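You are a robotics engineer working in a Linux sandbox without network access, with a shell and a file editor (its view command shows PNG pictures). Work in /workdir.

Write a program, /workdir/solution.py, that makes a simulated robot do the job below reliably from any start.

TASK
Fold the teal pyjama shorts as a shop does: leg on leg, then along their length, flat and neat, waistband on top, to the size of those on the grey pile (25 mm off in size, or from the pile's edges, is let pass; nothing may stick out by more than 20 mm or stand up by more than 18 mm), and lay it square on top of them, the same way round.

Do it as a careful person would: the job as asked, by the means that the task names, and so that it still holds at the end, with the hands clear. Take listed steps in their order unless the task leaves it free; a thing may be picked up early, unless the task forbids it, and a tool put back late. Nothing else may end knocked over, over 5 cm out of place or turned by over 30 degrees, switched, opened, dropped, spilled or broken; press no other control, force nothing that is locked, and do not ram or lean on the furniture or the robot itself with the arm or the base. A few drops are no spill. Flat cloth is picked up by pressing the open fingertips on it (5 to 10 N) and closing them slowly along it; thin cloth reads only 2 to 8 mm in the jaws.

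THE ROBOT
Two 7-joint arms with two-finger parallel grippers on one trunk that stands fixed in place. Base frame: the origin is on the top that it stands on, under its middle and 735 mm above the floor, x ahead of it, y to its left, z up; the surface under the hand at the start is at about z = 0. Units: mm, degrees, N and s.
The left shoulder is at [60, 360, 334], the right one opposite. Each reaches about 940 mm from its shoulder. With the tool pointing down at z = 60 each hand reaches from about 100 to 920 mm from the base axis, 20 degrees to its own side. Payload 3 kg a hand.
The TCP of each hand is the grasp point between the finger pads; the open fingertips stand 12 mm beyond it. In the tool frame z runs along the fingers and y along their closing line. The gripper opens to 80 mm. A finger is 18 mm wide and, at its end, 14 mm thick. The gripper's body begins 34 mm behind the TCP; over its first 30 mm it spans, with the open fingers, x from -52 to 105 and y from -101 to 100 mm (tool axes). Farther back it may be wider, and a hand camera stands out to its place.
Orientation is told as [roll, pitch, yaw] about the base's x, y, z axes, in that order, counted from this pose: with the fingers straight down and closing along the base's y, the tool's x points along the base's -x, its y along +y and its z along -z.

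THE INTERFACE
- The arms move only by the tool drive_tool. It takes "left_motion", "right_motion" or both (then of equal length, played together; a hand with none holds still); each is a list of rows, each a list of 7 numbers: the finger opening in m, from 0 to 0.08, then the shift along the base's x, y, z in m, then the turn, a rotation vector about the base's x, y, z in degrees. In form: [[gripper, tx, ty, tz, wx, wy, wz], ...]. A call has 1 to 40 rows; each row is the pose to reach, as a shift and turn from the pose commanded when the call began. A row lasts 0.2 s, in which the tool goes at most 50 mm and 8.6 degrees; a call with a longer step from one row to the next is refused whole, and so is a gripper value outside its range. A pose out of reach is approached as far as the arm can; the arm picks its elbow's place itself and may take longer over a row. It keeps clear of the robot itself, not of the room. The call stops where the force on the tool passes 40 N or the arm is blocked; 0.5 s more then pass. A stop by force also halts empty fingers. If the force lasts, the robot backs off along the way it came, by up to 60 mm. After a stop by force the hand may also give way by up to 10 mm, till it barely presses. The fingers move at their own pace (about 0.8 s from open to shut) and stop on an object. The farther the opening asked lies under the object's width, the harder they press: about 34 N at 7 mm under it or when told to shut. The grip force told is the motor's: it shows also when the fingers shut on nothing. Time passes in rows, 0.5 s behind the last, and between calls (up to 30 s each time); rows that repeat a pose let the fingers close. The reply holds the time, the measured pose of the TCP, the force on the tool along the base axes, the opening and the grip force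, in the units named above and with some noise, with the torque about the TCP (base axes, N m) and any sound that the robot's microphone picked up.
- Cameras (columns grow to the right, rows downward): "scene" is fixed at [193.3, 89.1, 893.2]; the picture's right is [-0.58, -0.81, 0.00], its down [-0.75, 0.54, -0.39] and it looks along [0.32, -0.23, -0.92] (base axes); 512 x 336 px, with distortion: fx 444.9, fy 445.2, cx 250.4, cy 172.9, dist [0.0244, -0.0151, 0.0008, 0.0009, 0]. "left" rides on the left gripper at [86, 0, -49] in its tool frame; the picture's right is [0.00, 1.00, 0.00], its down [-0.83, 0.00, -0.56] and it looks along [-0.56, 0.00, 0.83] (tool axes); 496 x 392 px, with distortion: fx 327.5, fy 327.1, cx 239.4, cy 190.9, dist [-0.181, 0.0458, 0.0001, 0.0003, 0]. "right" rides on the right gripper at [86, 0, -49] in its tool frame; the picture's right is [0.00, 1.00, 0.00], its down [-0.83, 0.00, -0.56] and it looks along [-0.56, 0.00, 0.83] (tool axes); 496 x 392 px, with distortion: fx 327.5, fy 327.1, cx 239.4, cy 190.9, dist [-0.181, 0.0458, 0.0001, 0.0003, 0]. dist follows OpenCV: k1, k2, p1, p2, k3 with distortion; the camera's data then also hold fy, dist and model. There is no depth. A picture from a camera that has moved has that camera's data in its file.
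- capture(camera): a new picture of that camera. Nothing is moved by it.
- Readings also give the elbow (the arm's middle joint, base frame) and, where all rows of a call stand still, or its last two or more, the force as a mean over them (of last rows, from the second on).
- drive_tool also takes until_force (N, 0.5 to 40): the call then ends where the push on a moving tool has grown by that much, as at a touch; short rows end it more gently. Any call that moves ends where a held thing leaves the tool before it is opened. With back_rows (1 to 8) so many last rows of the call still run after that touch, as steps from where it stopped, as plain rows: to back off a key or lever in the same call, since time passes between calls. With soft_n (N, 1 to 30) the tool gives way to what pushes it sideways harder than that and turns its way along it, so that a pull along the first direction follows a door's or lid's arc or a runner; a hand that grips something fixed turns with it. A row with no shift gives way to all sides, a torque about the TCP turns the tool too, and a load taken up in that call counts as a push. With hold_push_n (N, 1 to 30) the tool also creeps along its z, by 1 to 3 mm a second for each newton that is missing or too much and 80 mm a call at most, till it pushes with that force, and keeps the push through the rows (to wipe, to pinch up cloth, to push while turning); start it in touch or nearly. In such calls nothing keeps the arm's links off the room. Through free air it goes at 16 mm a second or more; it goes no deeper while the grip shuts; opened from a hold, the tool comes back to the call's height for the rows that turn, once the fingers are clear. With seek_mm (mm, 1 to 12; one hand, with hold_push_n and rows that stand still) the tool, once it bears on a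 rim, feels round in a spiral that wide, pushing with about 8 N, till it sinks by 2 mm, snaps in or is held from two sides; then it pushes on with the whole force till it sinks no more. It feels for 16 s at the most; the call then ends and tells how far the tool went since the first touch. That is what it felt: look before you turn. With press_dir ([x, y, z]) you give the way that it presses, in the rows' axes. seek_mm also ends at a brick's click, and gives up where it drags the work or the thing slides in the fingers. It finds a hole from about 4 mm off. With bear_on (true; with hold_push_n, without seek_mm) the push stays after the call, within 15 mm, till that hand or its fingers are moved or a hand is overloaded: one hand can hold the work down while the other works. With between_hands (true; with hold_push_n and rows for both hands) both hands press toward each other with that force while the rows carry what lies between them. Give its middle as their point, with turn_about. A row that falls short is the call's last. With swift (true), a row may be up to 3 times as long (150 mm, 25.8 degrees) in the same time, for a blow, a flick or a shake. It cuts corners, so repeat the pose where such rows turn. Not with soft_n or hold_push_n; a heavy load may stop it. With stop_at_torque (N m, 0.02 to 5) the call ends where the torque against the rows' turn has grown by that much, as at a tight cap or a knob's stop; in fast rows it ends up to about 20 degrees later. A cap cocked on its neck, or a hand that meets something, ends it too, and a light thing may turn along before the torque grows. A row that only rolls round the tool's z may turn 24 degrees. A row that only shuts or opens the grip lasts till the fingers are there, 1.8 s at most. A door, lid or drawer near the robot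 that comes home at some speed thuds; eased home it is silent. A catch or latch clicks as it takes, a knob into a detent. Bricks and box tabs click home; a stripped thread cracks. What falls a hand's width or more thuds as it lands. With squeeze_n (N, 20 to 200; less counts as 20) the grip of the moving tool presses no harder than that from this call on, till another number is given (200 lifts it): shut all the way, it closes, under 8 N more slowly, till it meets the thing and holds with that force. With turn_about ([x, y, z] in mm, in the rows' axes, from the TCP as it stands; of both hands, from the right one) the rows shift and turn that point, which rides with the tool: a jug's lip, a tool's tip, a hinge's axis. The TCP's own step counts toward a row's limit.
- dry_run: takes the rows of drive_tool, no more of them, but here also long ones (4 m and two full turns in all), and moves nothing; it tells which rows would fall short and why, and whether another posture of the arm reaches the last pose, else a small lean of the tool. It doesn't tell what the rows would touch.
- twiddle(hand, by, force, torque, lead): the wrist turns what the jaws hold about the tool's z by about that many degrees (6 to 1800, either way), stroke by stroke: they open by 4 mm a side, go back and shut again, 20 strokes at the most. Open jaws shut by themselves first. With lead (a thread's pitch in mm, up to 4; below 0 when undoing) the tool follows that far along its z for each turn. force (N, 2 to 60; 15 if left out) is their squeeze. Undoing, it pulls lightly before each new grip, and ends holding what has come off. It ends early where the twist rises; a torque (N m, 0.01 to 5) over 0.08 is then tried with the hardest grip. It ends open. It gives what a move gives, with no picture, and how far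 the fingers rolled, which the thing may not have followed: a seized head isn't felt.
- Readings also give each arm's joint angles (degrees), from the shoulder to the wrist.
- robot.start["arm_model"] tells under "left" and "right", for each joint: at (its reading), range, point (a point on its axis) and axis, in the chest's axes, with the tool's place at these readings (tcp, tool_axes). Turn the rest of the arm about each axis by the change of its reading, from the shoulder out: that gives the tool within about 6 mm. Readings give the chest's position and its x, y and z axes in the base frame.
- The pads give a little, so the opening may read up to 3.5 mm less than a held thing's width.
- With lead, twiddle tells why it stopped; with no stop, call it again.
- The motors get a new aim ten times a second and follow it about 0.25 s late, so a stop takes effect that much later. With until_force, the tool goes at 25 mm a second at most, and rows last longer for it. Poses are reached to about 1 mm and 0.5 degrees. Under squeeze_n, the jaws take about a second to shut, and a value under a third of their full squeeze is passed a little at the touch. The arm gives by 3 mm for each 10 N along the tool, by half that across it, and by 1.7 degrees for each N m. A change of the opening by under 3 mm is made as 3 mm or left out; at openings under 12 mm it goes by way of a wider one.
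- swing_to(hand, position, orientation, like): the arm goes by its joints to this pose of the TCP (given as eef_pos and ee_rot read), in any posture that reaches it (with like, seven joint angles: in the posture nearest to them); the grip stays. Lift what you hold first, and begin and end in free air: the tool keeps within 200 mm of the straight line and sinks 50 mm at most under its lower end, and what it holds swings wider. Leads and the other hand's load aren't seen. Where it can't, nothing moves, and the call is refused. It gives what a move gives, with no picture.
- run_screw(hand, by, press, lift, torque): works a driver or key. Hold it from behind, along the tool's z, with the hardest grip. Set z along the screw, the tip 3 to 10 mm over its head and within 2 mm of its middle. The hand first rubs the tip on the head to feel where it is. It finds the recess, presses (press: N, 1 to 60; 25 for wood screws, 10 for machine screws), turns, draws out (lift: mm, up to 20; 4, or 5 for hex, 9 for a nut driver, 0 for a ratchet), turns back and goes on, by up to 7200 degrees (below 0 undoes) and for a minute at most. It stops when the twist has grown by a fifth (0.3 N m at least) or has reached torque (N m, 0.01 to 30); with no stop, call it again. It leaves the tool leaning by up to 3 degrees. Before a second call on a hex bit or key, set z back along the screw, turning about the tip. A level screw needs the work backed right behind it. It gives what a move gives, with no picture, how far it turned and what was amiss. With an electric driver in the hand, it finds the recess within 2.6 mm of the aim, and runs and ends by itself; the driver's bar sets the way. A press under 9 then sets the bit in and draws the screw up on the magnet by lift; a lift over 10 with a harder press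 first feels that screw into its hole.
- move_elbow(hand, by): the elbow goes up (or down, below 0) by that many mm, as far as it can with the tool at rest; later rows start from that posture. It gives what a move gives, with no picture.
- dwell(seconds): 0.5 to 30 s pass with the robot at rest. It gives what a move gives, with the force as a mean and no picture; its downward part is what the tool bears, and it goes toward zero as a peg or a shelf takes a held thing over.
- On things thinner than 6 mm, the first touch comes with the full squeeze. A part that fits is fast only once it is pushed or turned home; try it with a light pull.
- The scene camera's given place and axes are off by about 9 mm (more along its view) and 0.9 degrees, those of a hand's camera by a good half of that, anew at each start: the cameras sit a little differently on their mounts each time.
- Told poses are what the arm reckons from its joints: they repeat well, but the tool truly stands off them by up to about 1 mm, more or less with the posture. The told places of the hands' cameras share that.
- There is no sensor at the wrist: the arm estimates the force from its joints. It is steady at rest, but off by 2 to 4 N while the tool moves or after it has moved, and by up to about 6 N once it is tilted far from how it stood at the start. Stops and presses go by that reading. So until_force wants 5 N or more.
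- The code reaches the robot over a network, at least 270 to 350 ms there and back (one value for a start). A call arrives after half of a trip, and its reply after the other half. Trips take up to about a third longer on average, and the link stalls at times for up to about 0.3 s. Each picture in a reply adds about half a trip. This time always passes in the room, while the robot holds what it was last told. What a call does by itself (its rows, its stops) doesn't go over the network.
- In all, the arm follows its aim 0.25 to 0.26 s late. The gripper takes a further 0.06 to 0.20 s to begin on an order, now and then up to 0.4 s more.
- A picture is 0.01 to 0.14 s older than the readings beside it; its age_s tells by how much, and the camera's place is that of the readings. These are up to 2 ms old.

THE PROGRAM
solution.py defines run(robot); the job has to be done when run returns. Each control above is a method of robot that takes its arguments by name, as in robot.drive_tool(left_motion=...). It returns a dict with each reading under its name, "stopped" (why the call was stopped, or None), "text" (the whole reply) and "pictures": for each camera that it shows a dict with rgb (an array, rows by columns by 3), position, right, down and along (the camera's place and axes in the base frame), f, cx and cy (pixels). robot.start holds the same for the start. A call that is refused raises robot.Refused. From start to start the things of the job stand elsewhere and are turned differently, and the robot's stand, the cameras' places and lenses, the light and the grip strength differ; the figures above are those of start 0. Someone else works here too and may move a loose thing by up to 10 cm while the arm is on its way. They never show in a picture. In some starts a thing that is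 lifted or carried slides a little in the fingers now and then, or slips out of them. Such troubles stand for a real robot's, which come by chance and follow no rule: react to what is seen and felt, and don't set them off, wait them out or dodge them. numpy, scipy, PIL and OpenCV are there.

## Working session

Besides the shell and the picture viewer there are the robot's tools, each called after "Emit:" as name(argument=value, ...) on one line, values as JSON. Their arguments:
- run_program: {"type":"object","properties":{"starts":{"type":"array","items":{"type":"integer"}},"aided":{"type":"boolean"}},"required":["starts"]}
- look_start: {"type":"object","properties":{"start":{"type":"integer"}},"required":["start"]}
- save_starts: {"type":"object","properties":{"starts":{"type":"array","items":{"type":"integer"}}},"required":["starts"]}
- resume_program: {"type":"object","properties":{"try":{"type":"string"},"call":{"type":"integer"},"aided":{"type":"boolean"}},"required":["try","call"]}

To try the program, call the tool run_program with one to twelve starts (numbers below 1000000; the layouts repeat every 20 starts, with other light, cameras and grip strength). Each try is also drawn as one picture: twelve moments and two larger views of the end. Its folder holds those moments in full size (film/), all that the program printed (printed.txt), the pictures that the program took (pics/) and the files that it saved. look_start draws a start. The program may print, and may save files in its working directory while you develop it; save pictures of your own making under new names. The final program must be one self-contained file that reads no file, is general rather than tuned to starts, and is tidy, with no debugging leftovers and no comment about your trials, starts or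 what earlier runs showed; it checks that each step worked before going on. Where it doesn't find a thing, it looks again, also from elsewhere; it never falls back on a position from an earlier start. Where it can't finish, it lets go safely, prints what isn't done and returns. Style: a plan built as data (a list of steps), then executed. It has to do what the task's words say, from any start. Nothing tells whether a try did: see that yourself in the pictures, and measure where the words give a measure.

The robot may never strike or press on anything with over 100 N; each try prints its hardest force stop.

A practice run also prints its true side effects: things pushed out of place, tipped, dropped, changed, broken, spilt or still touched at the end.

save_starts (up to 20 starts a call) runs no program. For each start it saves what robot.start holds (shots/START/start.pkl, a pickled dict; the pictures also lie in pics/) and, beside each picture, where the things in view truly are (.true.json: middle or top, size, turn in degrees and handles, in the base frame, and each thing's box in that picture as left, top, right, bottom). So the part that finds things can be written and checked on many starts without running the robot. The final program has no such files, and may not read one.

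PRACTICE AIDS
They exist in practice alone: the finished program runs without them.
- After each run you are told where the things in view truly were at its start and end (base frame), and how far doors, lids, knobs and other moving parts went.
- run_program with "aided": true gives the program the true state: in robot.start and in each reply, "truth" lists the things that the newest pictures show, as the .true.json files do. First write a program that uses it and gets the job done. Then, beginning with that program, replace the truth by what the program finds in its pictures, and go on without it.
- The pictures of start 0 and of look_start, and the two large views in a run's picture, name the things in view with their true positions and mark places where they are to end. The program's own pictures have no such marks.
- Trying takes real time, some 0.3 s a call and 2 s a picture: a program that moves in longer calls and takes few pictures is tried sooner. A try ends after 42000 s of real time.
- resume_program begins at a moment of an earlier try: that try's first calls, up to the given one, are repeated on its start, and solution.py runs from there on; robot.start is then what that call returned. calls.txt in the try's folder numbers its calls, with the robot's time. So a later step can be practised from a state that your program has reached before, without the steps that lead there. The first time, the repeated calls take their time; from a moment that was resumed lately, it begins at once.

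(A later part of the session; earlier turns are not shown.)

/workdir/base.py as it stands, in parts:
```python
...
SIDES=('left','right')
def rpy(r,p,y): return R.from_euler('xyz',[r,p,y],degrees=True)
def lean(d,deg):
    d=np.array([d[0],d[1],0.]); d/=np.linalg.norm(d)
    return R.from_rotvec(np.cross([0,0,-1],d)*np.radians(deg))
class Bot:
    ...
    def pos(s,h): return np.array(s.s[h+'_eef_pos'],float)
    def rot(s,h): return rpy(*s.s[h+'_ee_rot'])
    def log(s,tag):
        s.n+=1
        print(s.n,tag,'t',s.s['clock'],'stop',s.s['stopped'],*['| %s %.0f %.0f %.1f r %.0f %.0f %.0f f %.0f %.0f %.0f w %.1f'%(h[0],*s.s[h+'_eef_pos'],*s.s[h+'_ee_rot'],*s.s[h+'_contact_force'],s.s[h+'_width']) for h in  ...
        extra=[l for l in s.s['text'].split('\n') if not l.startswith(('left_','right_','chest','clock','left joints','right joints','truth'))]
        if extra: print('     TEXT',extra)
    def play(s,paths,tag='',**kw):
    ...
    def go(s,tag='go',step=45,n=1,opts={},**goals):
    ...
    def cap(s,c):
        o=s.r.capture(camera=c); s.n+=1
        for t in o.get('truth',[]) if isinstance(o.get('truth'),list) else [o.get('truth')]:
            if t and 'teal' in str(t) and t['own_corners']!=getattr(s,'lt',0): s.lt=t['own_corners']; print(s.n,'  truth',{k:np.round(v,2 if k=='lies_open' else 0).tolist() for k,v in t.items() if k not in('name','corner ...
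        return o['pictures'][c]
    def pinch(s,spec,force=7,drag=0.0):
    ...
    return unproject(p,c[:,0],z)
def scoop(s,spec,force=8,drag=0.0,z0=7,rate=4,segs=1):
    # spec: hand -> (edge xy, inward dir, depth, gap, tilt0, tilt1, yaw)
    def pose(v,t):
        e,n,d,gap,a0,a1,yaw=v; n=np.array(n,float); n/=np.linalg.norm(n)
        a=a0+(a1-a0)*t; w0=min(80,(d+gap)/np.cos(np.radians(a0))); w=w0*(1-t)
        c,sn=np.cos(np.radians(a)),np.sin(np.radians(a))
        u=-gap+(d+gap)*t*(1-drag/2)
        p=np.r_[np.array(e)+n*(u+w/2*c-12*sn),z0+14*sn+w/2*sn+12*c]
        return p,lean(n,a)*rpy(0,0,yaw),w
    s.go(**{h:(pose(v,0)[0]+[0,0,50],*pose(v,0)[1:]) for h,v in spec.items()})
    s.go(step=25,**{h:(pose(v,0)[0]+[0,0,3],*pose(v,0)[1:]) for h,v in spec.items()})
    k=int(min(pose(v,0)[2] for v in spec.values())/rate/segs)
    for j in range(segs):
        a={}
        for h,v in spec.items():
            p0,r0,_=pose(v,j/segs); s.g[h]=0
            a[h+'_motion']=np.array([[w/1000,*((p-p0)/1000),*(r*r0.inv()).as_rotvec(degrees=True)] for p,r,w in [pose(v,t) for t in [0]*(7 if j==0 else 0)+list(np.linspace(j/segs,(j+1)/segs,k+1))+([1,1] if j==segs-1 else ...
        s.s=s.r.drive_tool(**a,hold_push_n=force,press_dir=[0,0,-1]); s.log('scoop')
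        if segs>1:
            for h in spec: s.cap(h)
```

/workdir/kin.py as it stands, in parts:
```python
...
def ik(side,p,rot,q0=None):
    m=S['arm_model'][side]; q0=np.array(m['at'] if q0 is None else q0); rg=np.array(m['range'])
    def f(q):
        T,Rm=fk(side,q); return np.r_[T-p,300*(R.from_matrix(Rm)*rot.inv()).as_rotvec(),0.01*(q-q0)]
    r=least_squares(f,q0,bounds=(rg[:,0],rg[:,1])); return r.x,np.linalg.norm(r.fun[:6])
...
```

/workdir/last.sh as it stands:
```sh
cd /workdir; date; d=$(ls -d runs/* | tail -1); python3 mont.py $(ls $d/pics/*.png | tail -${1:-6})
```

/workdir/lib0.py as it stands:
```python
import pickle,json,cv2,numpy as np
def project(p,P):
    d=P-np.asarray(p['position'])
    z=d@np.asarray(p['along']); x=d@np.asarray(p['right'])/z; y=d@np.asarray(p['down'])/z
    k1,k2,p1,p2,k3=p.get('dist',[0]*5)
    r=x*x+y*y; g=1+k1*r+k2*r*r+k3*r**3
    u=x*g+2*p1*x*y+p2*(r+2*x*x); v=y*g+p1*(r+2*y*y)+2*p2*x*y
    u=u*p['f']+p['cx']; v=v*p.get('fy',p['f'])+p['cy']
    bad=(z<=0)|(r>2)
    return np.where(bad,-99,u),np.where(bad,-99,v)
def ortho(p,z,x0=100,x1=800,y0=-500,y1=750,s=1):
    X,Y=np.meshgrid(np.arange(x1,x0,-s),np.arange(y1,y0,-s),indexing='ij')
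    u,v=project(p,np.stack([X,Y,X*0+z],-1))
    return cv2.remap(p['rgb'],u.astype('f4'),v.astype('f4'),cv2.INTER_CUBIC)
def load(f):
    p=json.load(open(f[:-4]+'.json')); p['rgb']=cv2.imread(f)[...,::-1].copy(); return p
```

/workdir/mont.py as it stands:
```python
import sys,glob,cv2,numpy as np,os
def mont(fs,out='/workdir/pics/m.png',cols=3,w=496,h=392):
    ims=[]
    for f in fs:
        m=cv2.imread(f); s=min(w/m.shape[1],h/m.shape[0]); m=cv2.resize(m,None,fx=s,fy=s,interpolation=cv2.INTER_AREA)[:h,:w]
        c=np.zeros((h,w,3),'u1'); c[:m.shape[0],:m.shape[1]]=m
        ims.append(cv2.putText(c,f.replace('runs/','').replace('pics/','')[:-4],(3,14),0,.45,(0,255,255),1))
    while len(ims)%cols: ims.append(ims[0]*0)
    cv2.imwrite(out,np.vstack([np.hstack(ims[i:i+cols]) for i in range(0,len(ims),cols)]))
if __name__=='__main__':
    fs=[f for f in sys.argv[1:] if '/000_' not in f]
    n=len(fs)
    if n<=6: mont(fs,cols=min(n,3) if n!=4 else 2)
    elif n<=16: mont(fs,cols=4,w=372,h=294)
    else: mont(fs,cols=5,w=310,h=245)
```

```bash
cd /workdir; cat > e6.py <<'E'
def run(robot):
    b=Bot(robot); h='right'
    def f(tag): print(tag,b.s[h+'_eef_pos'][1:],b.s[h+'_ee_rot'][0],b.s[h+'_contact_force'],(b.s['stopped'] or '')[:18])
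    b.log=lambda t:None
    for a in [15,6,0,-10]:
      for mode in ['hold','pos']:
        r=lean([0,1],a)
        b.go(right=([480,-250,60],r,0)); b.go(step=20,right=([480,-250,25],r,0)); 
        b.s=robot.drive_tool(right_motion=[[0]*7]*10,hold_push_n=5,press_dir=[0,0,-1]); f(f'{a} {mode} touch')
        kw=dict(hold_push_n=5,press_dir=[0,0,-1]) if mode=='hold' else {}
        for j in range(2):
            b.s=robot.drive_tool(right_motion=[[0,0,0.003*i,0,0,0,0] for i in range(1,8)],**kw); f('   slide')
        b.go(right=(b.pos(h)+[0,0,30],r,0))
    b.go(right=([660,-400,150],rpy(0,0,0),50))
    for yaw,ln in [(0,0),(0,20),(-45,0),(-90,0),(-179,0),(-179,20)]:
        r=lean([-1,0],ln)*rpy(0,0,yaw)
        b.go(left=([330,-120,150],r,44)); print('yaw',yaw,ln,b.pos('left'),b.s['left_joint angles'])
        for y in [-230,-290,-370,-430]:
            P=[[330,y,100],[330,y,22]]+[[x,y,22] for x in range(320,120,-10)]
            o=robot.dry_run(left_motion=[[0.044,*((np.array(p)-b.pos('left'))/1000).tolist(),0,0,0] for p in P])
            print('  ',y,o['text'][:110])
    print(o)
E
cat base.py e6.py > solution.py
```

```text
(no output)
```

Emit:
resume_program(try="006_start0", call=17, aided=true)

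```text
start 0: the program ran to its end; ended at 146 s after 79 calls; force stops 5, the hardest at 69 N; side effects: none; picture: runs/011_start0/film.png
truly, at the start (base frame, mm): teal pyjama shorts middle [464.0, -69.0, 10.0], its own corners (two of the hem, then the upper outer ends) [[696.0, -391.0, 13.0], [708.0, 244.0, 13.0], [227.0, 135.0, 14.0], [219.0, -258.0, 18.0]], the middle of its top edge [222.0, -64.0, 9.0], 100% lying open; pressing board middle [462.0, -69.0, 4.0], turned 89.0 degrees; folded grey shorts middle [507.0, 490.0, 24.0], turned 97.0 degrees; folded grey shorts middle [514.0, 488.0, 8.0], turned 95.0 degrees
truly, at the end (base frame, mm): teal pyjama shorts middle [464.0, 84.0, 13.0], its own corners (two of the hem, then the upper outer ends) [[699.0, 255.0, 31.0], [707.0, 245.0, 9.0], [227.0, 132.0, 13.0], [228.0, 135.0, 36.0]], the middle of its top edge [223.0, -52.0, 24.0], 51% lying open; pressing board middle [462.0, -68.0, 4.0], turned 89.0 degrees
 the robot's body; short by 8.0 mm and 0.0 d
   -290 left hand would fall short: row 11, 12, 13, 14, 15, 16, 17, 18, 19, 20, 21, 22 (row 11: the arm would meet the
   -370 left hand would fall short: row 6, 8, 9, 10, 11, 12, 13, 14, 15, 16, 17, 18, 19, 20, 21, 22 (row 6: the arm wo
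   -430 left hand would fall short: row 1, 2, 3, 4, 5, 6, 7, 8, 9, 10, 11, 12, 13, 14, 15, 16, 17, 18, 19, 20, 21, 22 
yaw -179 0 [ 330.1 -119.5  150.1] [-81.5, -20.3, 142.3, 126.6, 20.3, 38.9, -132.3]
   -230 left hand would fall short: row 18, 19, 20, 21, 22 (row 18: the arm would meet the robot's body; short by 12.0
   -290 left hand would fall short: row 12, 13, 14, 15, 16, 17, 18, 19, 20, 21, 22 (row 12: the arm would meet the oth
   -370 left hand would fall short: row 7, 8, 9, 10, 11, 12, 13, 14, 15, 16, 17, 18, 19, 20, 21, 22 (row 7: the arm wo
   -430 left hand would fall short: row 1, 2, 3, 4, 5, 6, 7, 8, 9, 10, 11, 12, 13, 14, 15, 16, 17, 18, 19, 20, 21, 22 
yaw -179 20 [ 329.7 -120.9  150.3] [-88.0, -26.0, 142.2, 116.5, 37.2, 60.7, -147.1]
   -230 left hand would fall short: row 18, 19, 20, 21, 22 (row 18: the arm would meet the other arm; short by 9.0 mm 
   -290 left hand would fall short: row 14, 15, 16, 17, 18, 19, 20, 21, 22 (row 14: the arm would meet the other arm; 
   -370 left hand would fall short: row 2, 13, 14, 15, 16, 17, 18, 19, 20, 21, 22 (row 2: joint 3 at its end (1 is at 
   -430 left hand would fall short: row 1, 2, 3, 4, 5, 6, 7, 8, 9, 10, 11, 12, 13, 14, 15, 16, 17, 18, 19, 20, 21, 22 
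{'stopped': None, 'text': 'left hand would fall short: row 1, 2, 3, 4, 5, 6, 7, 8, 9, 10, 11, 12, 13, 14, 15, 16, 17, 18, 19, 20, 21, 22 (row 1: the arm is stretched; short by 60.0 mm and 0.0 degrees; no clear posture reaches the last pose from here)', 'left hand would fall short': 'row 1, 2, 3, 4, 5, 6, 7, 8, 9, 10, 11, 12, 13, 14, 15, 16, 17, 18, 19, 20, 21, 22 (row 1: the arm is stretched; short by 60.0 mm and 0.0 degrees; no clear posture reaches the last pose from here)', 'truth': [{'name': 'teal pyjama shorts', 'centre': [464.0, 84.0, 13.0], 'corners': [[694.0, 264.0, 21.0], [228.0, 144.0, 32.0], [223.0, -52.0, 24.0], [702.0, -40.0, 10.0]], 'top_z': 36.0, 'own_corners': [[699.0, 255.0, 31.0], [707.0, 245.0, 9.0], [227.0, 132.0, 13.0], [228.0, 135.0, 36.0]], 'lies_open': 0.51, 'neck': [223.0, -52.0, 24.0]}, {'name': 'pressing board', 'centre': [462.0, -68.0, 4.0], 'size': [660.0, 510.0, 7.0], 'yaw': 89.0, 'tilt': 0, 'foot_top_z': [0.0, 7.0]}], 'pictures': {}}
```

```bash
cd /workdir; head -42 runs/011*/printed.txt
```

```text
15 hold touch [-249.4, 22.0] 15.0 [0.2, -1.4, 5.1] 
   slide [-237.2, 22.4] 14.8 [0.6, 0.8, 3.7] stopped in row 6 (
   slide [-231.1, 22.2] 14.7 [-0.6, 1.2, 6.0] stopped in row 4 (
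15 pos touch [-249.4, 22.2] 14.9 [0.0, 0.1, 5.5] 
   slide [-246.8, 22.2] 14.8 [0.0, 0.2, 3.9] stopped in row 3 (
   slide [-225.8, 22.1] 14.9 [0.8, 0.1, 2.3] 
6 hold touch [-250.3, 20.4] 6.0 [1.3, -0.1, 4.2] 
   slide [-230.1, 20.4] 6.0 [1.9, -0.1, 2.8] stopped in row 7 (
   slide [-210.1, 20.5] 5.9 [0.2, -4.4, 5.7] 
6 pos touch [-250.1, 20.2] 5.7 [-0.2, 0.5, 7.0] 
   slide [-230.2, 20.6] 5.7 [2.4, 0.4, 1.5] stopped in row 7 (
   slide [-209.5, 20.3] 5.7 [1.6, -1.3, 1.7] 
0 hold touch [-250.0, 19.0] -0.1 [1.0, 0.2, 6.5] 
   slide [-230.5, 19.1] -0.2 [3.0, -5.3, 6.7] 
   slide [-207.6, 19.1] -0.2 [2.0, -2.1, 3.6] 
0 pos touch [-249.5, 19.1] 0.1 [0.1, 0.4, 6.0] 
   slide [-229.4, 19.1] 0.0 [0.7, -2.4, 5.1] 
   slide [-208.6, 19.1] 0.0 [0.6, -5.0, 7.8] 
-10 hold touch [-249.7, 21.4] -9.6 [-1.3, 0.2, 6.9] 
   slide [-229.3, 21.3] -9.8 [0.8, -3.1, 4.0] 
   slide [-207.7, 21.4] -9.8 [1.7, -3.4, 4.2] 
-10 pos touch [-250.2, 21.4] -10.0 [0.8, 0.8, 4.7] 
   slide [-229.8, 21.4] -10.1 [1.7, -4.2, 4.8] 
   slide [-207.6, 21.3] -10.1 [1.6, -3.4, 4.8] 
yaw 0 0 [ 330.6 -119.   151. ] [-64.5, -27.7, 124.8, 125.7, 34.2, 42.7, 37.2]
   -230 left hand would fall short: row 18, 19, 20, 21, 22 (row 18: the arm would meet the robot's body; short by 9.0 
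   -290 left hand would fall short: row 10, 11, 12, 13, 14, 15, 16, 17, 18, 19, 20, 21, 22 (row 10: the arm would meet
   -370 left hand would fall short: row 8, 9, 10, 11, 12, 13, 14, 15, 16, 17, 18, 19, 20, 21, 22 (row 8: the arm would
   -430 left hand would fall short: row 1, 2, 3, 4, 5, 6, 7, 8, 9, 10, 11, 12, 13, 14, 15, 16, 17, 18, 19, 20, 21, 22 
yaw 0 20 [ 329.3 -120.9  149.6] [-80.2, -29.8, 133.2, 115.6, 42.5, 64.2, 28.3]
   -230 left hand would fall short: row 19, 20, 21, 22 (row 19: the arm would meet the other arm; short by 10.0 mm and
   -290 left hand would fall short: row 13, 14, 15, 16, 17, 18, 19, 20, 21, 22 (row 13: the arm would meet the other a
   -370 left hand would fall short: row 2, 3, 12, 13, 14, 15, 16, 17, 18, 19, 20, 21, 22 (row 2: joint 3 at its end (1
   -430 left hand would fall short: row 1, 2, 3, 4, 5, 6, 7, 8, 9, 10, 11, 12, 13, 14, 15, 16, 17, 18, 19, 20, 21, 22 
yaw -45 0 [ 330.7 -120.   149.2] [-72.0, -24.0, 132.6, 125.9, 27.6, 40.7, -3.2]
   -230 left hand would fall short: row 14, 15, 16, 17, 18, 19, 20, 21, 22 (row 14: the arm would meet the robot's bod
   -290 left hand would fall short: row 11, 12, 13, 14, 15, 16, 17, 18, 19, 20, 21, 22 (row 11: the arm would meet the
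   -370 left hand would fall short: row 8, 9, 10, 11, 12, 13, 14, 15, 16, 17, 18, 19, 20, 21, 22 (row 8: the arm would
   -430 left hand would fall short: row 1, 2, 3, 4, 5, 6, 7, 8, 9, 10, 11, 12, 13, 14, 15, 16, 17, 18, 19, 20, 21, 22 
yaw -90 0 [ 329.3 -120.4  149.9] [-80.3, -20.7, 141.2, 126.4, 20.6, 39.1, -43.9]
   -230 left hand would fall short: row 21, 22 (row 21: the arm would meet the robot's body; short by 8.0 mm and 0.0 d
   -290 left hand would fall short: row 11, 12, 13, 14, 15, 16, 17, 18, 19, 20, 21, 22 (row 11: the arm would meet the
```

```bash
cd /workdir; cat > e7.py <<'E'
def run(robot):
    b=Bot(robot); xf=490; yl,yr=218.5,-54.3
    b.pinch({'left':([xf,yl-25],[1,0],40,40,rpy(0,0,-90),36),'right':([xf,yr+20],[1,0],40,40,rpy(0,0,90),38)},force=8,drag=1)
    b.cap('left'); b.cap('right')
    b.go(step=25,**{h:(b.pos(h)+[0,0,100],None,0) for h in SIDES})
    b.cap('left'); b.cap('right'); b.cap('scene')
E
cat base.py e7.py > solution.py
```

```text
(no output)
```

Emit:
resume_program(try="006_start0", call=17, aided=true)

```text
start 0: the program ran to its end; ended at 53 s after 9 calls; force stops 0; side effects: pyjama shorts is still touched; picture: runs/012_start0/film.png
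truly, at the start (base frame, mm): teal pyjama shorts middle [464.0, -69.0, 10.0], its own corners (two of the hem, then the upper outer ends) [[696.0, -391.0, 13.0], [708.0, 244.0, 13.0], [227.0, 135.0, 14.0], [219.0, -258.0, 18.0]], the middle of its top edge [222.0, -64.0, 9.0], 100% lying open; pressing board middle [462.0, -69.0, 4.0], turned 89.0 degrees; folded grey shorts middle [507.0, 490.0, 24.0], turned 97.0 degrees; folded grey shorts middle [514.0, 488.0, 8.0], turned 95.0 degrees
truly, at the end (base frame, mm): teal pyjama shorts middle [468.0, 73.0, 42.0], its own corners (two of the hem, then the upper outer ends) [[631.0, 244.0, 24.0], [694.0, 212.0, 14.0], [257.0, 110.0, 14.0], [281.0, 135.0, 31.0]], the middle of its top edge [276.0, -53.0, 31.0], 44% lying open; pressing board middle [462.0, -69.0, 4.0], turned 89.0 degrees; folded grey shorts middle [514.0, 488.0, 8.0], turned 95.0 degrees; folded grey shorts middle [507.0, 490.0, 24.0], turned 97.0 degrees
1 go t 36.9 stop None | l 490 194 95.6 r -0 0 -90 f 0 1 0 w 78.4 | r 491 -34 98.0 r -0 0 90 f 2 -0 3 w 78.0
2 go t 38.4 stop None | l 490 193 36.0 r 0 -0 -90 f 1 2 -0 w 78.4 | r 490 -34 37.5 r 0 -0 90 f 2 1 1 w 78.0
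3 pinch t 48.8 stop None | l 491 193 23.7 r 0 -0 -90 f 3 0 9 w 4.0 | r 489 -31 24.6 r 0 -0 90 f -0 6 9 w 4.4
4   truth {'centre': [468, 82, 13], 'top_z': 45, 'own_corners': [[665, 244, 39], [708, 237, 13], [232, 119, 17], [260, 132, 44]], 'lies_open': 0.48, 'neck': [257, -50, 38]}
6 go t 51.6 stop None | l 489 193 119.0 r 0 -0 -90 f 0 -0 -1 w 4.0 | r 488 -33 120.1 r 0 -0 90 f 1 4 -1 w 4.4
7   truth {'centre': [468, 73, 42], 'top_z': 140, 'own_corners': [[631, 244, 24], [694, 212, 14], [257, 110, 14], [281, 135, 31]], 'lies_open': 0.44, 'neck': [276, -53, 31]}
```

```bash
bash /workdir/last.sh 5
```

```text
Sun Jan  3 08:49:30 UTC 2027
```

View /workdir/pics/m.png

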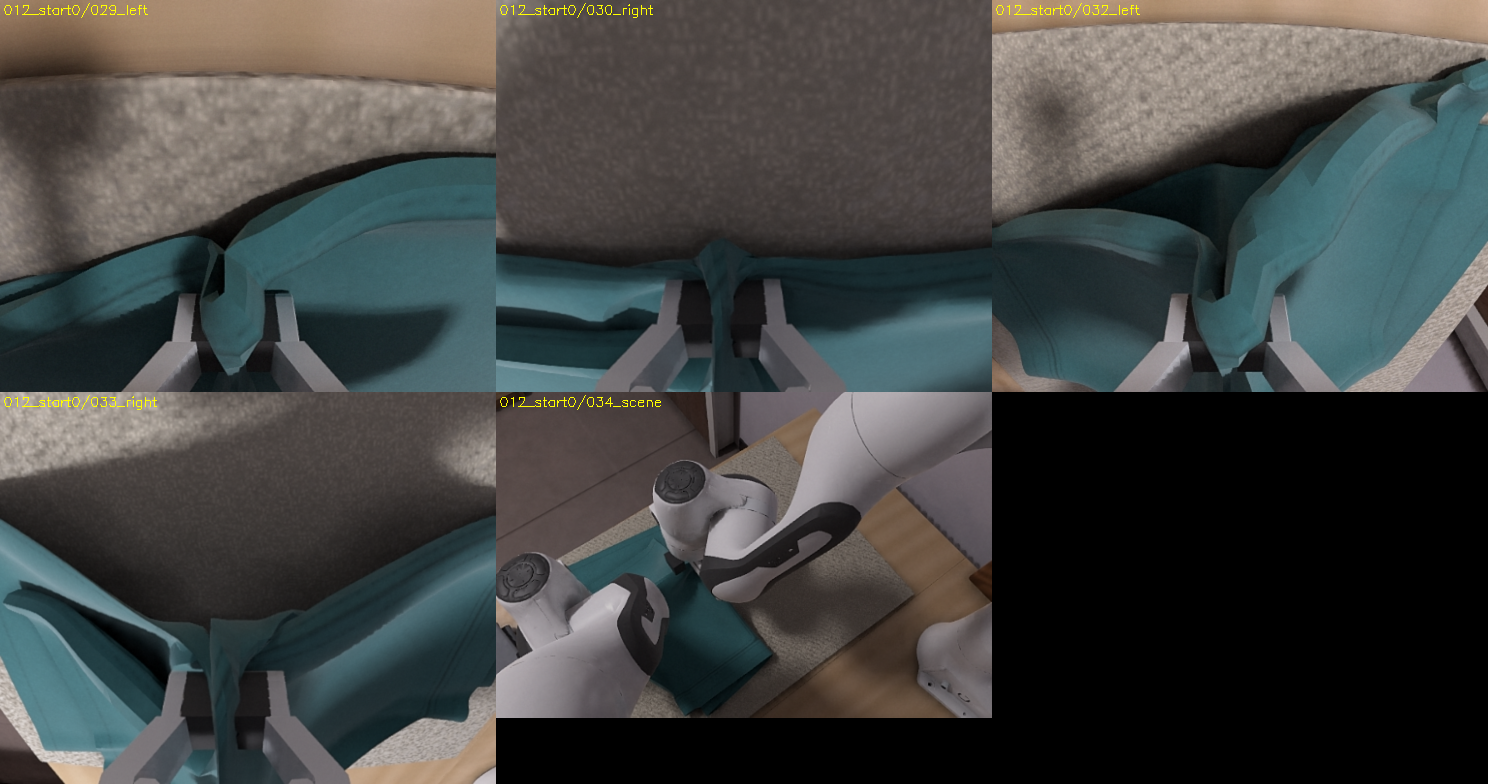

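```bash
cd /workdir; python3 - <<'E'
s=open('base.py').read()
s=s.replace("""        a=a0+(a1-a0)*t; w0=min(80,(d+gap)/np.cos(np.radians(a0))); w=w0*(1-t)
""","""        w0=min(80,d+gap); w=w0*(1-t); a=np.degrees(np.arcsin(a0/(14+max(w,a1))))
""")
open('base.py','w').write(s)
E
cat > e5.py <<'E'
def run(robot):
    b=Bot(robot); xf=490; yl,yr=218.5,-54.3
    b.go(right=([450,-250,300],None,80))
    scoop(b,{'left':([xf,yl],[0,-1],64,14,3.3,12,0)},force=7,segs=5,rate=3.3,z0=10)
    b.go(step=25,**{h:(b.pos(h)+[0,0,70],None,0) for h in ['left']})
    b.cap('left')
E
cat base.py e5.py > solution.py
```

```text
(no output)
```

Emit:
resume_program(try="006_start0", call=17, aided=true)

```text
start 0: the program ran to its end; ended at 56 s after 15 calls; force stops 1, the hardest at 40 N; side effects: pyjama shorts is still touched; picture: runs/013_start0/film.png
truly, at the start (base frame, mm): teal pyjama shorts middle [464.0, -69.0, 10.0], its own corners (two of the hem, then the upper outer ends) [[696.0, -391.0, 13.0], [708.0, 244.0, 13.0], [227.0, 135.0, 14.0], [219.0, -258.0, 18.0]], the middle of its top edge [222.0, -64.0, 9.0], 100% lying open; pressing board middle [462.0, -69.0, 4.0], turned 89.0 degrees; folded grey shorts middle [507.0, 490.0, 24.0], turned 97.0 degrees; folded grey shorts middle [514.0, 488.0, 8.0], turned 95.0 degrees
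truly, at the end (base frame, mm): teal pyjama shorts middle [462.0, 83.0, 30.0], its own corners (two of the hem, then the upper outer ends) [[638.0, 263.0, 23.0], [654.0, 239.0, 9.0], [241.0, 141.0, 11.0], [239.0, 154.0, 26.0]], the middle of its top edge [226.0, -38.0, 28.0], 46% lying open; pressing board middle [462.0, -69.0, 4.0], turned 89.0 degrees; folded grey shorts middle [514.0, 488.0, 8.0], turned 95.0 degrees; folded grey shorts middle [507.0, 490.0, 24.0], turned 97.0 degrees
 row 12 (left hand): the force on the tool passed its limit at 40 N (the readings are from after the stop); the commanded pose is now the measured one | l 490 187 22.0 r -3 0 -0 f -2 2 3 w 61.2 | r 450 -250 299.9 r -0 0 0 f 2 1 1 w 80.0
     TEXT ['stops so far: 1, the hardest at 40 N', 'stopped in row 12 (left hand): the force on the tool passed its limit at 40 N (the readings are from after the stop); the commanded pose is now the measured one']
5   truth {'centre': [464, 84, 13], 'top_z': 36, 'own_corners': [[698, 257, 30], [707, 245, 9], [227, 132, 13], [228, 135, 36]], 'lies_open': 0.51, 'neck': [223, -52, 24]}
6 scoop t 44.7 stop None | l 491 180 21.7 r -4 -0 -0 f -0 4 6 w 46.6 | r 450 -250 300.0 r -0 0 0 f 2 1 1 w 80.0
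     TEXT ['stops so far: 1, the hardest at 40 N']
7   truth {'centre': [464, 84, 13], 'top_z': 40, 'own_corners': [[694, 262, 27], [705, 245, 9], [227, 132, 13], [227, 139, 32]], 'lies_open': 0.51, 'neck': [223, -51, 24]}
8 scoop t 47.2 stop None | l 491 173 21.9 r -5 0 -0 f -1 5 7 w 29.8 | r 450 -250 300.0 r -0 0 0 f 2 1 1 w 80.0
     TEXT ['stops so far: 1, the hardest at 40 N']
9   truth {'centre': [464, 83, 13], 'top_z': 43, 'own_corners': [[688, 264, 28], [702, 245, 9], [227, 132, 13], [227, 140, 30]], 'lies_open': 0.5, 'neck': [223, -50, 24]}
10 scoop t 50.3 stop stopped in row 5 (left hand): the held thing left the tool; the commanded pose is now the measured one | l 490 166 22.6 r -7 -0 0 f -0 1 0 w 15.2 | r 450 -250 299.9 r -0 0 0 f 2 1 1 w 80.0
     TEXT ['stops so far: 1, the hardest at 40 N', 'stopped in row 5 (left hand): the held thing left the tool; the commanded pose is now the measured one']
11   truth {'centre': [463, 82, 14], 'top_z': 47, 'own_corners': [[672, 268, 22], [688, 244, 9], [228, 133, 12], [228, 142, 30]], 'lies_open': 0.49, 'neck': [223, -49, 25]}
12 scoop t 53.1 stop None | l 491 158 22.3 r -8 -0 0 f -1 5 4 w 5.4 | r 450 -250 300.0 r -0 0 0 f 2 1 1 w 80.0
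     TEXT ['stops so far: 1, the hardest at 40 N']
13   truth {'centre': [463, 80, 14], 'top_z': 50, 'own_corners': [[667, 266, 23], [683, 244, 9], [228, 133, 13], [228, 141, 32]], 'lies_open': 0.48, 'neck': [223, -49, 25]}
14 go t 55.0 stop None | l 490 157 90.1 r -8 0 0 f -0 1 -3 w 5.2 | r 450 -250 299.9 r -0 0 0 f 2 1 1 w 80.0
     TEXT ['stops so far: 1, the hardest at 40 N']
15   truth {'centre': [462, 83, 30], 'top_z': 117, 'own_corners': [[638, 263, 23], [654, 239, 9], [241, 141, 11], [239, 154, 26]], 'lies_open': 0.46, 'neck': [225, -38, 28]}
```

```bash
bash /workdir/last.sh 6
```

```text
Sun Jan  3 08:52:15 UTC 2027
```

View /workdir/pics/m.png

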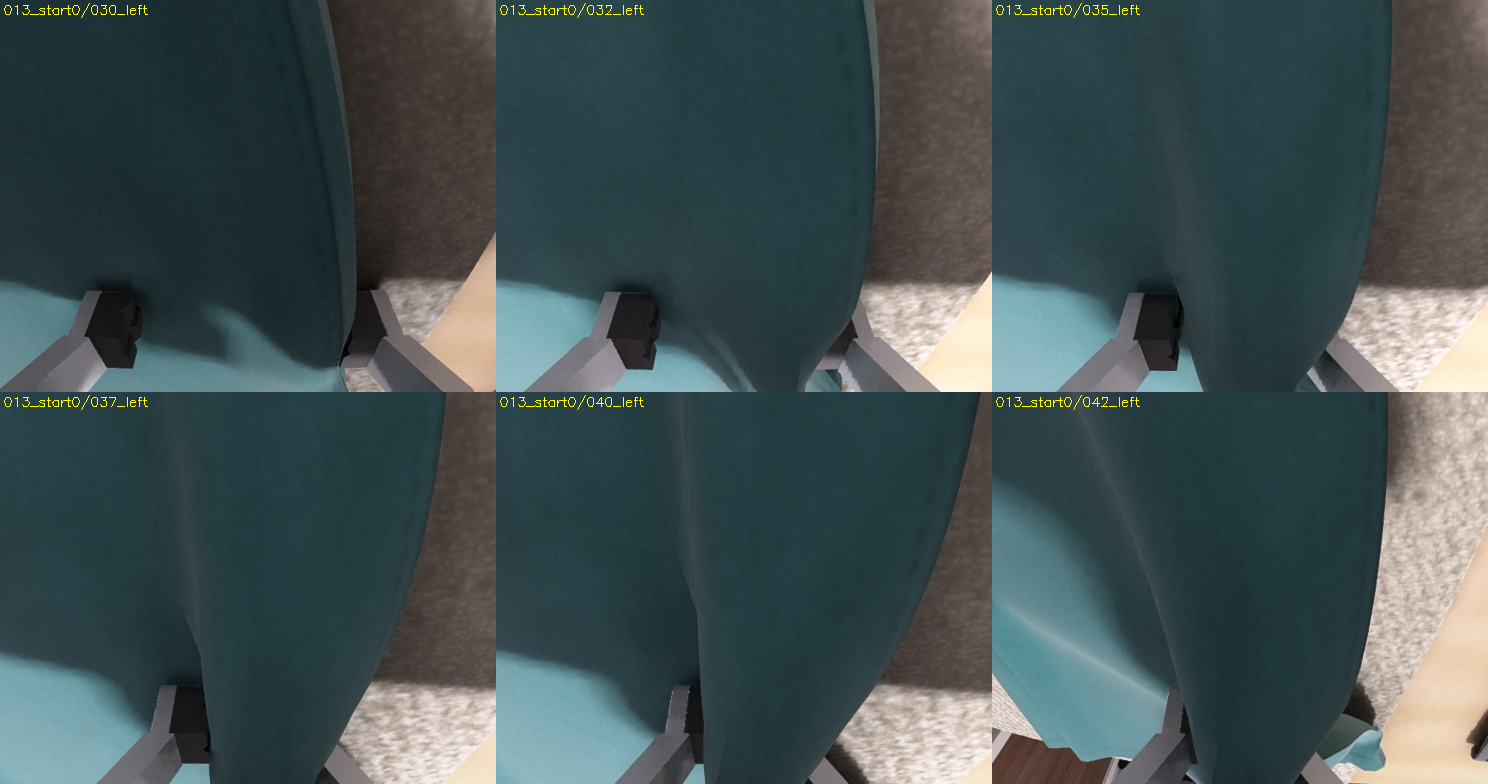

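```bash
cd /workdir; python3 - <<'E'
s=open('base.py').read()
s=s[:s.index("def scoop(")]+'''
def tip(s,h): return s.pos(h)+s.rot(h).apply([0,0,-12])
def at(p,r,g): return (np.array(p,float)+r.apply([0,0,12]),r,g)
def scoop(s,spec,z0=7,hover=0.4,segs=2,pics=False):
    # spec: hand -> (edge xy, inward dir, depth, gap, rise, yaw)
    Z={h:z0 for h in spec}
    def pose(h,t,up,extra=0):
        e,n,d,gap,rise,yaw=spec[h]; n=np.array(n,float); n/=np.linalg.norm(n)
        w=(d+gap)*(1-t); ww=max(w,5); a=np.arcsin((rise+extra)/(14+max(w,10)))
        c,sn=np.cos(a),np.sin(a)
        return at(np.r_[np.array(e)+n*(d-ww/2*c),Z[h]+up+(14+ww/2)*sn],lean(n,np.degrees(a))*rpy(0,0,yaw),w)
    s.go(**{h:pose(h,0,55,2) for h in spec})
    s.go(step=25,**{h:pose(h,0,3,2) for h in spec})
    s.s=s.r.drive_tool(**{h+'_motion':[[float(s.g[h]/1000),0,0,0,0,0,0]]*6 for h in spec},hold_push_n=4,press_dir=[0,0,-1]); s.log('touch')
    for h in spec:
        w=s.s[h+'_width']; Z[h]=min((s.pos(h)+s.rot(h).apply([0,k*(14+w/2),-12]))[2] for k in(-1,1))
    print('Z',Z)
    s.go(**{h:(s.pos(h)+[0,0,1.6],None,None) for h in spec})
    k=int(min(v[2]+v[3] for v in spec.values())/3.3/segs)
    for j in range(segs):
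        s.play({h:[pose(h,t,hover) for t in np.linspace(j/segs,(j+1)/segs,k+1)] for h in spec},'scoop')
        print('   gap',[round(min((s.pos(h)+s.rot(h).apply([0,k*(14+s.s[h+'_width']/2),-12]))[2] for k in(-1,1))-Z[h],1) for h in spec])
        if pics:
            for h in spec: s.cap(h)
    if s.s['stopped']: s.go(n=3,**{h:pose(h,1,hover) for h in spec})
'''
s=s.replace("'stop',s.s['stopped'],","(s.s['stopped'] or '')[:90],").replace("'right joints','truth')","'right joints','truth','stop')")
open('base.py','w').write(s)
E
python3 - <<'E'
import sys; sys.path.insert(0,'/workdir')
from kin import *
from base import lean
for ro,pi in [(20,0),(35,0),(45,0),(35,10),(35,20),(35,30),(35,-20)]:
    r=R.from_euler('y',-pi,degrees=True)*R.from_euler('x',ro,degrees=True); q=None
    out=[]
    for z in [55,150,330]:
      q=None
      for x in range(300,800,5):
        q,e=ik('right',np.array([x,385,z]),r,q)
        if e>1 and x>320: break
      out.append(x)
    print(ro,pi,out)
E
cat > e8.py <<'E'
def run(robot):
    b=Bot(robot); xf=492; yl,yr=218,-54.3
    b.go(left=([xf,yl+30,150],rpy(0,0,0),60),right=([xf,yr-30,150],rpy(0,0,0),60))
    scoop(b,{'left':([xf,yl],[0,-1],48,10,4.4,0),'right':([xf,yr],[0,1],34,12,6,0)})
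    b.cap('left'); b.cap('right')
    W=np.linalg.norm((tip(b,'left')-tip(b,'right'))[:2])+3; M=(tip(b,'left')+tip(b,'right'))/2
    def bar(m,yaw=0,tilt=35,g=0,w=W):
        Y=rpy(0,0,yaw)
        return {h:at(np.array(m)+Y.apply([0,k*w/2,0]),Y*rpy(-k*tilt,0,0),g) for h,k in zip(SIDES,(1,-1))}
    b.go(step=25,**bar(M+[0,0,100]))
    b.cap('left'); b.cap('right')
    b.go(step=30,**bar([M[0]-60,M[1]-30,320]))
    b.cap('left'); b.cap('right'); b.cap('scene')
    b.go(step=30,**bar([300,0,310]))
    b.go(step=20,**bar([340,0,270]))
    b.go(step=25,**bar([480,0,165]))
    b.cap('left'); b.cap('right')
    b.go(step=25,**bar([620,0,28]))
    b.cap('left'); b.cap('right')
    b.go(n=3,**bar([620,0,32],g=36,w=W+25))
    b.go(n=4,**bar([620,0,70],g=36,w=W+130))
    b.go(left=([400,420,250],rpy(0,0,0),80),right=([500,0,350],rpy(0,22,0),80))
    b.cap('right')
    b.go(right=([480,-260,60],rpy(0,0,90)*rpy(0,-20,0),80))
    b.cap('right'); b.cap('scene')
E
cat base.py e8.py > solution.py
```

```text
20 0 [485, 500, 465]
35 0 [535, 555, 540]
45 0 [550, 580, 575]
35 10 [550, 575, 565]
35 20 [565, 595, 590]
35 30 [570, 605, 610]
35 -20 [490, 510, 490]
```

Emit:
resume_program(try="006_start0", call=17, aided=true)

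```text
start 0: the program ran to its end; ended at 82 s after 31 calls; force stops 0; side effects: none; picture: runs/014_start0/film.png
truly, at the start (base frame, mm): teal pyjama shorts middle [464.0, -69.0, 10.0], its own corners (two of the hem, then the upper outer ends) [[696.0, -391.0, 13.0], [708.0, 244.0, 13.0], [227.0, 135.0, 14.0], [219.0, -258.0, 18.0]], the middle of its top edge [222.0, -64.0, 9.0], 100% lying open; pressing board middle [462.0, -69.0, 4.0], turned 89.0 degrees; folded grey shorts middle [507.0, 490.0, 24.0], turned 97.0 degrees; folded grey shorts middle [514.0, 488.0, 8.0], turned 95.0 degrees
truly, at the end (base frame, mm): teal pyjama shorts middle [528.0, 11.0, 17.0], its own corners (two of the hem, then the upper outer ends) [[502.0, 190.0, 13.0], [464.0, 152.0, 16.0], [354.0, 64.0, 13.0], [354.0, 71.0, 32.0]], the middle of its top edge [352.0, -120.0, 24.0], 33% lying open; pressing board middle [462.0, -68.0, 4.0], turned 89.0 degrees; folded grey shorts middle [507.0, 490.0, 24.0], turned 97.0 degrees; folded grey shorts middle [514.0, 488.0, 8.0], turned 95.0 degrees
th {'centre': [424, 56, 221], 'top_z': 344, 'own_corners': [[447, 224, 152], [451, 194, 132], [399, 116, 81], [340, 120, 100]], 'lies_open': 0.15, 'neck': [380, -62, 79]}
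16   truth {'centre': [429, 56, 220], 'top_z': 344, 'own_corners': [[446, 224, 152], [449, 194, 132], [417, 118, 81], [353, 120, 97]], 'lies_open': 0.14, 'neck': [400, -60, 77]}
17 go t 61.4 stopped in row 5 (right hand): the arm was blocked (forearm on something outside); the com | l 318 112 320.0 r -35 -0 0 f 1 1 -2 w 7.6 | r 318 -99 319.2 r 35 0 0 f 2 -0 1 w 4.0
     TEXT ['the right forearm leant on something, up to 105 N', 'hardest press of base, trunk or arm so far: 72 N']
18 go t 62.9  | l 340 107 279.8 r -35 -0 0 f 0 2 -2 w 7.6 | r 340 -106 279.4 r 35 0 0 f -1 -2 0 w 4.0
     TEXT ['hardest press of base, trunk or arm so far: 72 N']
19 go t 65.5  | l 480 106 174.7 r -35 -0 0 f 1 1 -0 w 7.6 | r 480 -106 175.2 r 35 -0 -0 f 1 -2 1 w 4.0
     TEXT ['hardest press of base, trunk or arm so far: 72 N']
20   truth {'centre': [458, 11, 77], 'top_z': 189, 'own_corners': [[491, 186, 9], [449, 154, 9], [347, 71, 9], [324, 80, 17]], 'lies_open': 0.22, 'neck': [331, -114, 18]}
22 go t 69.0  | l 619 107 38.4 r -35 0 -0 f -0 3 -1 w 7.6 | r 619 -107 38.0 r 35 0 0 f 0 -0 2 w 4.2
     TEXT ['hardest press of base, trunk or arm so far: 72 N']
23   truth {'centre': [528, 11, 17], 'top_z': 54, 'own_corners': [[502, 190, 14], [465, 151, 17], [354, 64, 13], [355, 70, 33]], 'lies_open': 0.33, 'neck': [352, -120, 24]}
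24   truth {'centre': [528, 11, 17], 'top_z': 54, 'own_corners': [[502, 190, 14], [465, 151, 17], [354, 64, 13], [355, 70, 34]], 'lies_open': 0.33, 'neck': [352, -120, 24]}
25 go t 71.6  | l 620 119 41.8 r -35 0 -0 f 1 1 2 w 35.6 | r 620 -119 41.3 r 35 0 0 f 0 -1 0 w 36.0
     TEXT ['hardest press of base, trunk or arm so far: 72 N']
26 go t 73.2  | l 619 172 79.4 r -35 0 0 f -0 -0 -1 w 35.6 | r 620 -172 80.3 r 35 -0 0 f -0 1 1 w 36.0
     TEXT ['hardest press of base, trunk or arm so far: 72 N']
27 go t 76.7  | l 401 419 250.0 r -0 -0 0 f 0 0 -2 w 79.6 | r 500 -0 350.3 r -0 22 -0 f 1 1 1 w 80.0
     TEXT ['hardest press of base, trunk or arm so far: 72 N']
28   truth {'centre': [528, 11, 17], 'top_z': 48, 'own_corners': [[502, 190, 13], [464, 152, 16], [354, 64, 13], [354, 71, 32]], 'lies_open': 0.33, 'neck': [352, -120, 24]}
29 go t 80.8  | l 401 419 249.9 r -0 -0 0 f -0 -0 -1 w 79.6 | r 480 -260 59.8 r -0 -20 90 f 2 0 1 w 80.0
     TEXT ['hardest press of base, trunk or arm so far: 72 N']
```

```bash
bash /workdir/last.sh 14; head -18 /workdir/runs/014*/printed.txt
```

```text
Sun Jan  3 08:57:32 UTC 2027
1 go t 34.7  | l 491 248 149.7 r 0 0 -0 f 0 2 0 w 59.6 | r 492 -84 150.3 r 0 -0 0 f -0 -0 1 w 60.0
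2 go t 36.1  | l 492 200 77.5 r -5 -0 0 f -0 2 -2 w 59.6 | r 492 -45 78.0 r 8 0 0 f 2 -1 1 w 46.0
3 go t 37.6  | l 492 200 26.4 r -5 -0 -0 f -1 2 -0 w 59.6 | r 492 -44 27.1 r 8 0 0 f 2 -0 2 w 46.0
4 touch t 39.6  | l 492 200 22.8 r -5 -0 -0 f -2 1 3 w 59.6 | r 492 -45 24.0 r 8 0 0 f 1 -1 2 w 46.0
Z {'left': np.float64(7.1026191208010765), 'right': np.float64(7.211927077467969)}
5 go t 40.7  | l 492 200 23.1 r -5 -0 -0 f -1 1 1 w 59.6 | r 492 -45 25.4 r 8 0 0 f 2 -1 2 w 46.0
6 scoop t 43.0  | l 492 186 22.7 r -6 -0 0 f 1 2 1 w 27.8 | r 492 -34 23.8 r 10 0 -0 f 2 -0 1 w 21.2
   gap [np.float64(0.7), np.float64(0.7)]
7 scoop t 50.4  | l 492 175 22.6 r -10 -0 0 f 2 4 1 w 8.0 | r 492 -27 24.9 r 14 -0 0 f -1 -5 7 w 6.2
   gap [np.float64(0.4), np.float64(1.8)]
8   truth {'centre': [463, 83, 13], 'top_z': 44, 'own_corners': [[681, 266, 26], [697, 245, 10], [227, 132, 14], [227, 139, 33]], 'lies_open': 0.48, 'neck': [225, -51, 24]}
10 go t 53.3  | l 491 180 120.7 r -35 0 -0 f -0 0 -3 w 7.6 | r 493 -30 120.3 r 35 0 0 f -0 -0 1 w 4.0
11   truth {'centre': [464, 84, 48], 'top_z': 135, 'own_corners': [[634, 266, 22], [652, 243, 9], [256, 135, 13], [256, 144, 29]], 'lies_open': 0.41, 'neck': [254, -46, 23]}
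13 go t 56.9  | l 432 151 330.7 r -35 0 0 f 0 1 -1 w 7.6 | r 432 -63 329.7 r 35 0 0 f -0 0 1 w 4.0
14   truth {'centre': [436, 56, 220], 'top_z': 344, 'own_corners': [[439, 224, 153], [439, 193, 132], [453, 117, 87], [391, 121, 92]], 'lies_open': 0.12, 'neck': [430, -60, 78]}
15   truth {'centre': [424, 56, 221], 'top_z': 344, 'own_corners': [[447, 224, 152], [451, 194, 132], [399, 116, 81], [340, 120, 100]], 'lies_open': 0.15, 'neck': [380, -62, 79]}
16   truth {'centre': [429, 56, 220], 'top_z': 344, 'own_corners': [[446, 224, 152], [449, 194, 132], [417, 118, 81], [353, 120, 97]], 'lies_open': 0.14, 'neck': [400, -60, 77]}
17 go t 61.4 stopped in row 5 (right hand): the arm was blocked (forearm on something outside); the com | l 318 112 320.0 r -35 -0 0 f 1 1 -2 w 7.6 | r 318 -99 319.2 r 35 0 0 f 2 -0 1 w 4.0
```

View /workdir/pics/m.png

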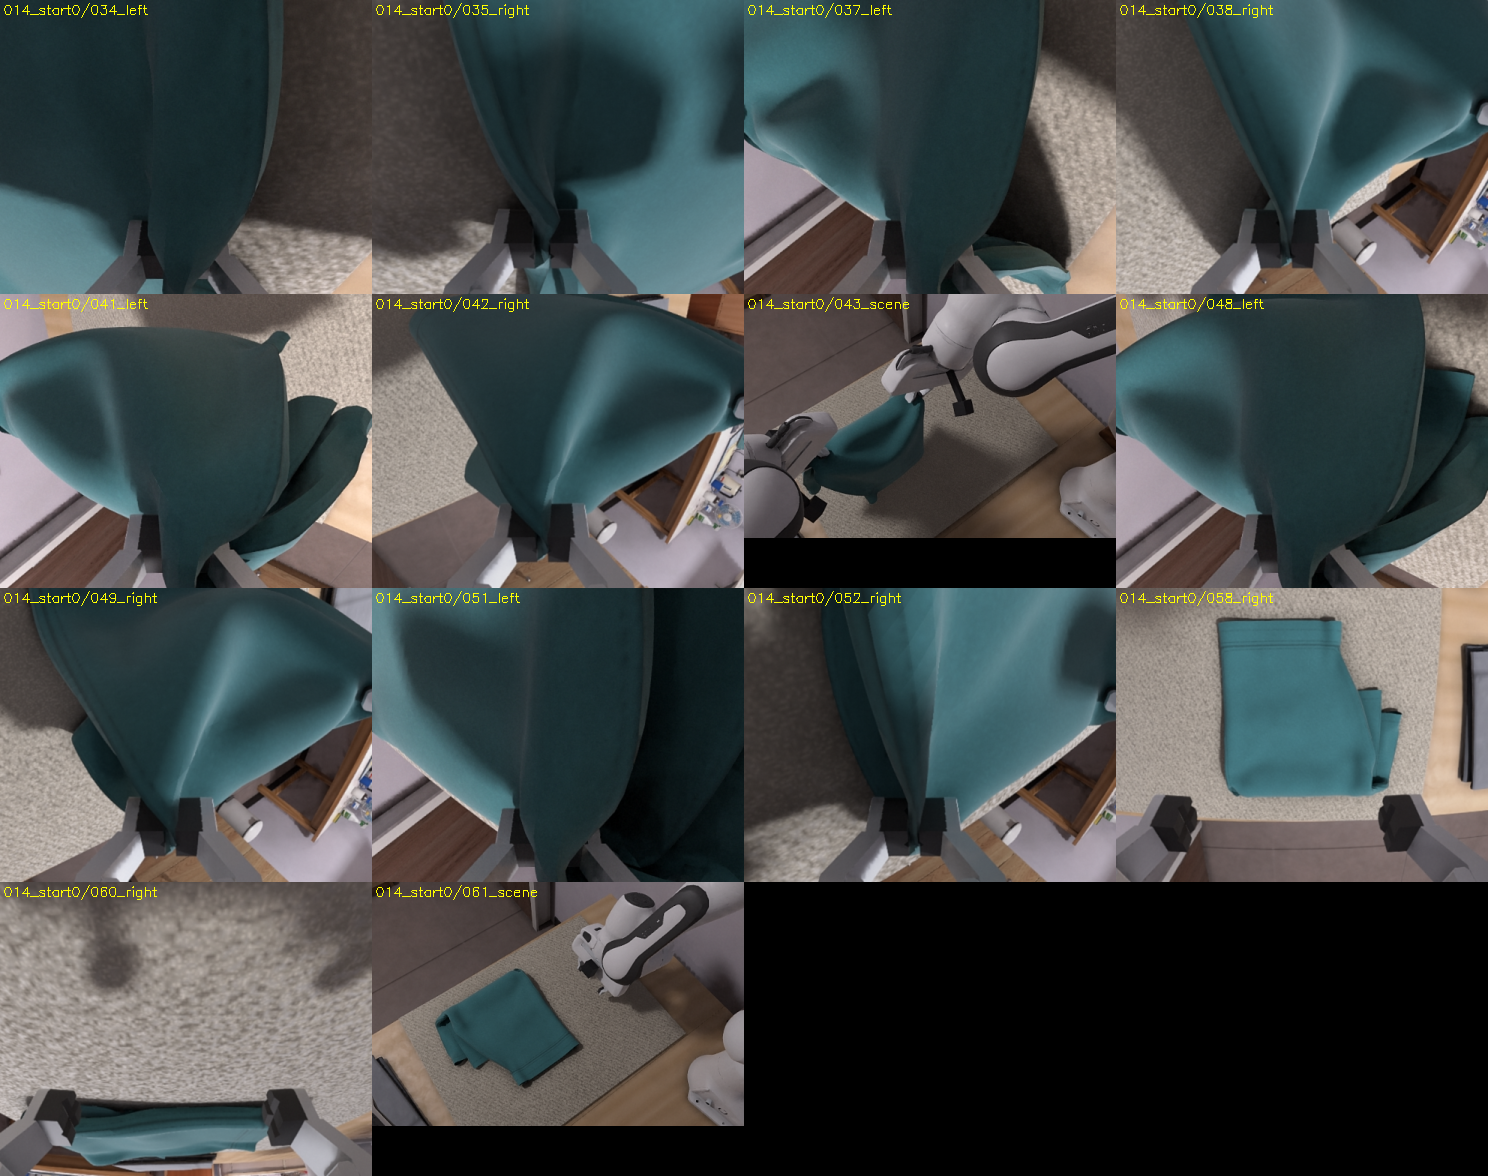

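```bash
cd /workdir; python3 -c "
from lib0 import *
a=ortho(load('runs/014_start0/pics/058_right.png'),20,300,700,-200,250,0.6)
b=ortho(load('runs/014_start0/pics/061_scene.png'),20,300,700,-200,250,0.6)
c=ortho(load('runs/003_start0/pics/003_right.png'),0,-200,800,-1000,500,2)
s=pickle.load(open('shots/9/start.pkl','rb')); d=ortho(s['pictures']['scene'],0,-200,800,-1000,500,2)
cv2.imwrite('pics/a.png',np.vstack([np.hstack([a,b]),np.hstack([c,d])])[...,::-1])
"
```

```text
(no output)
```

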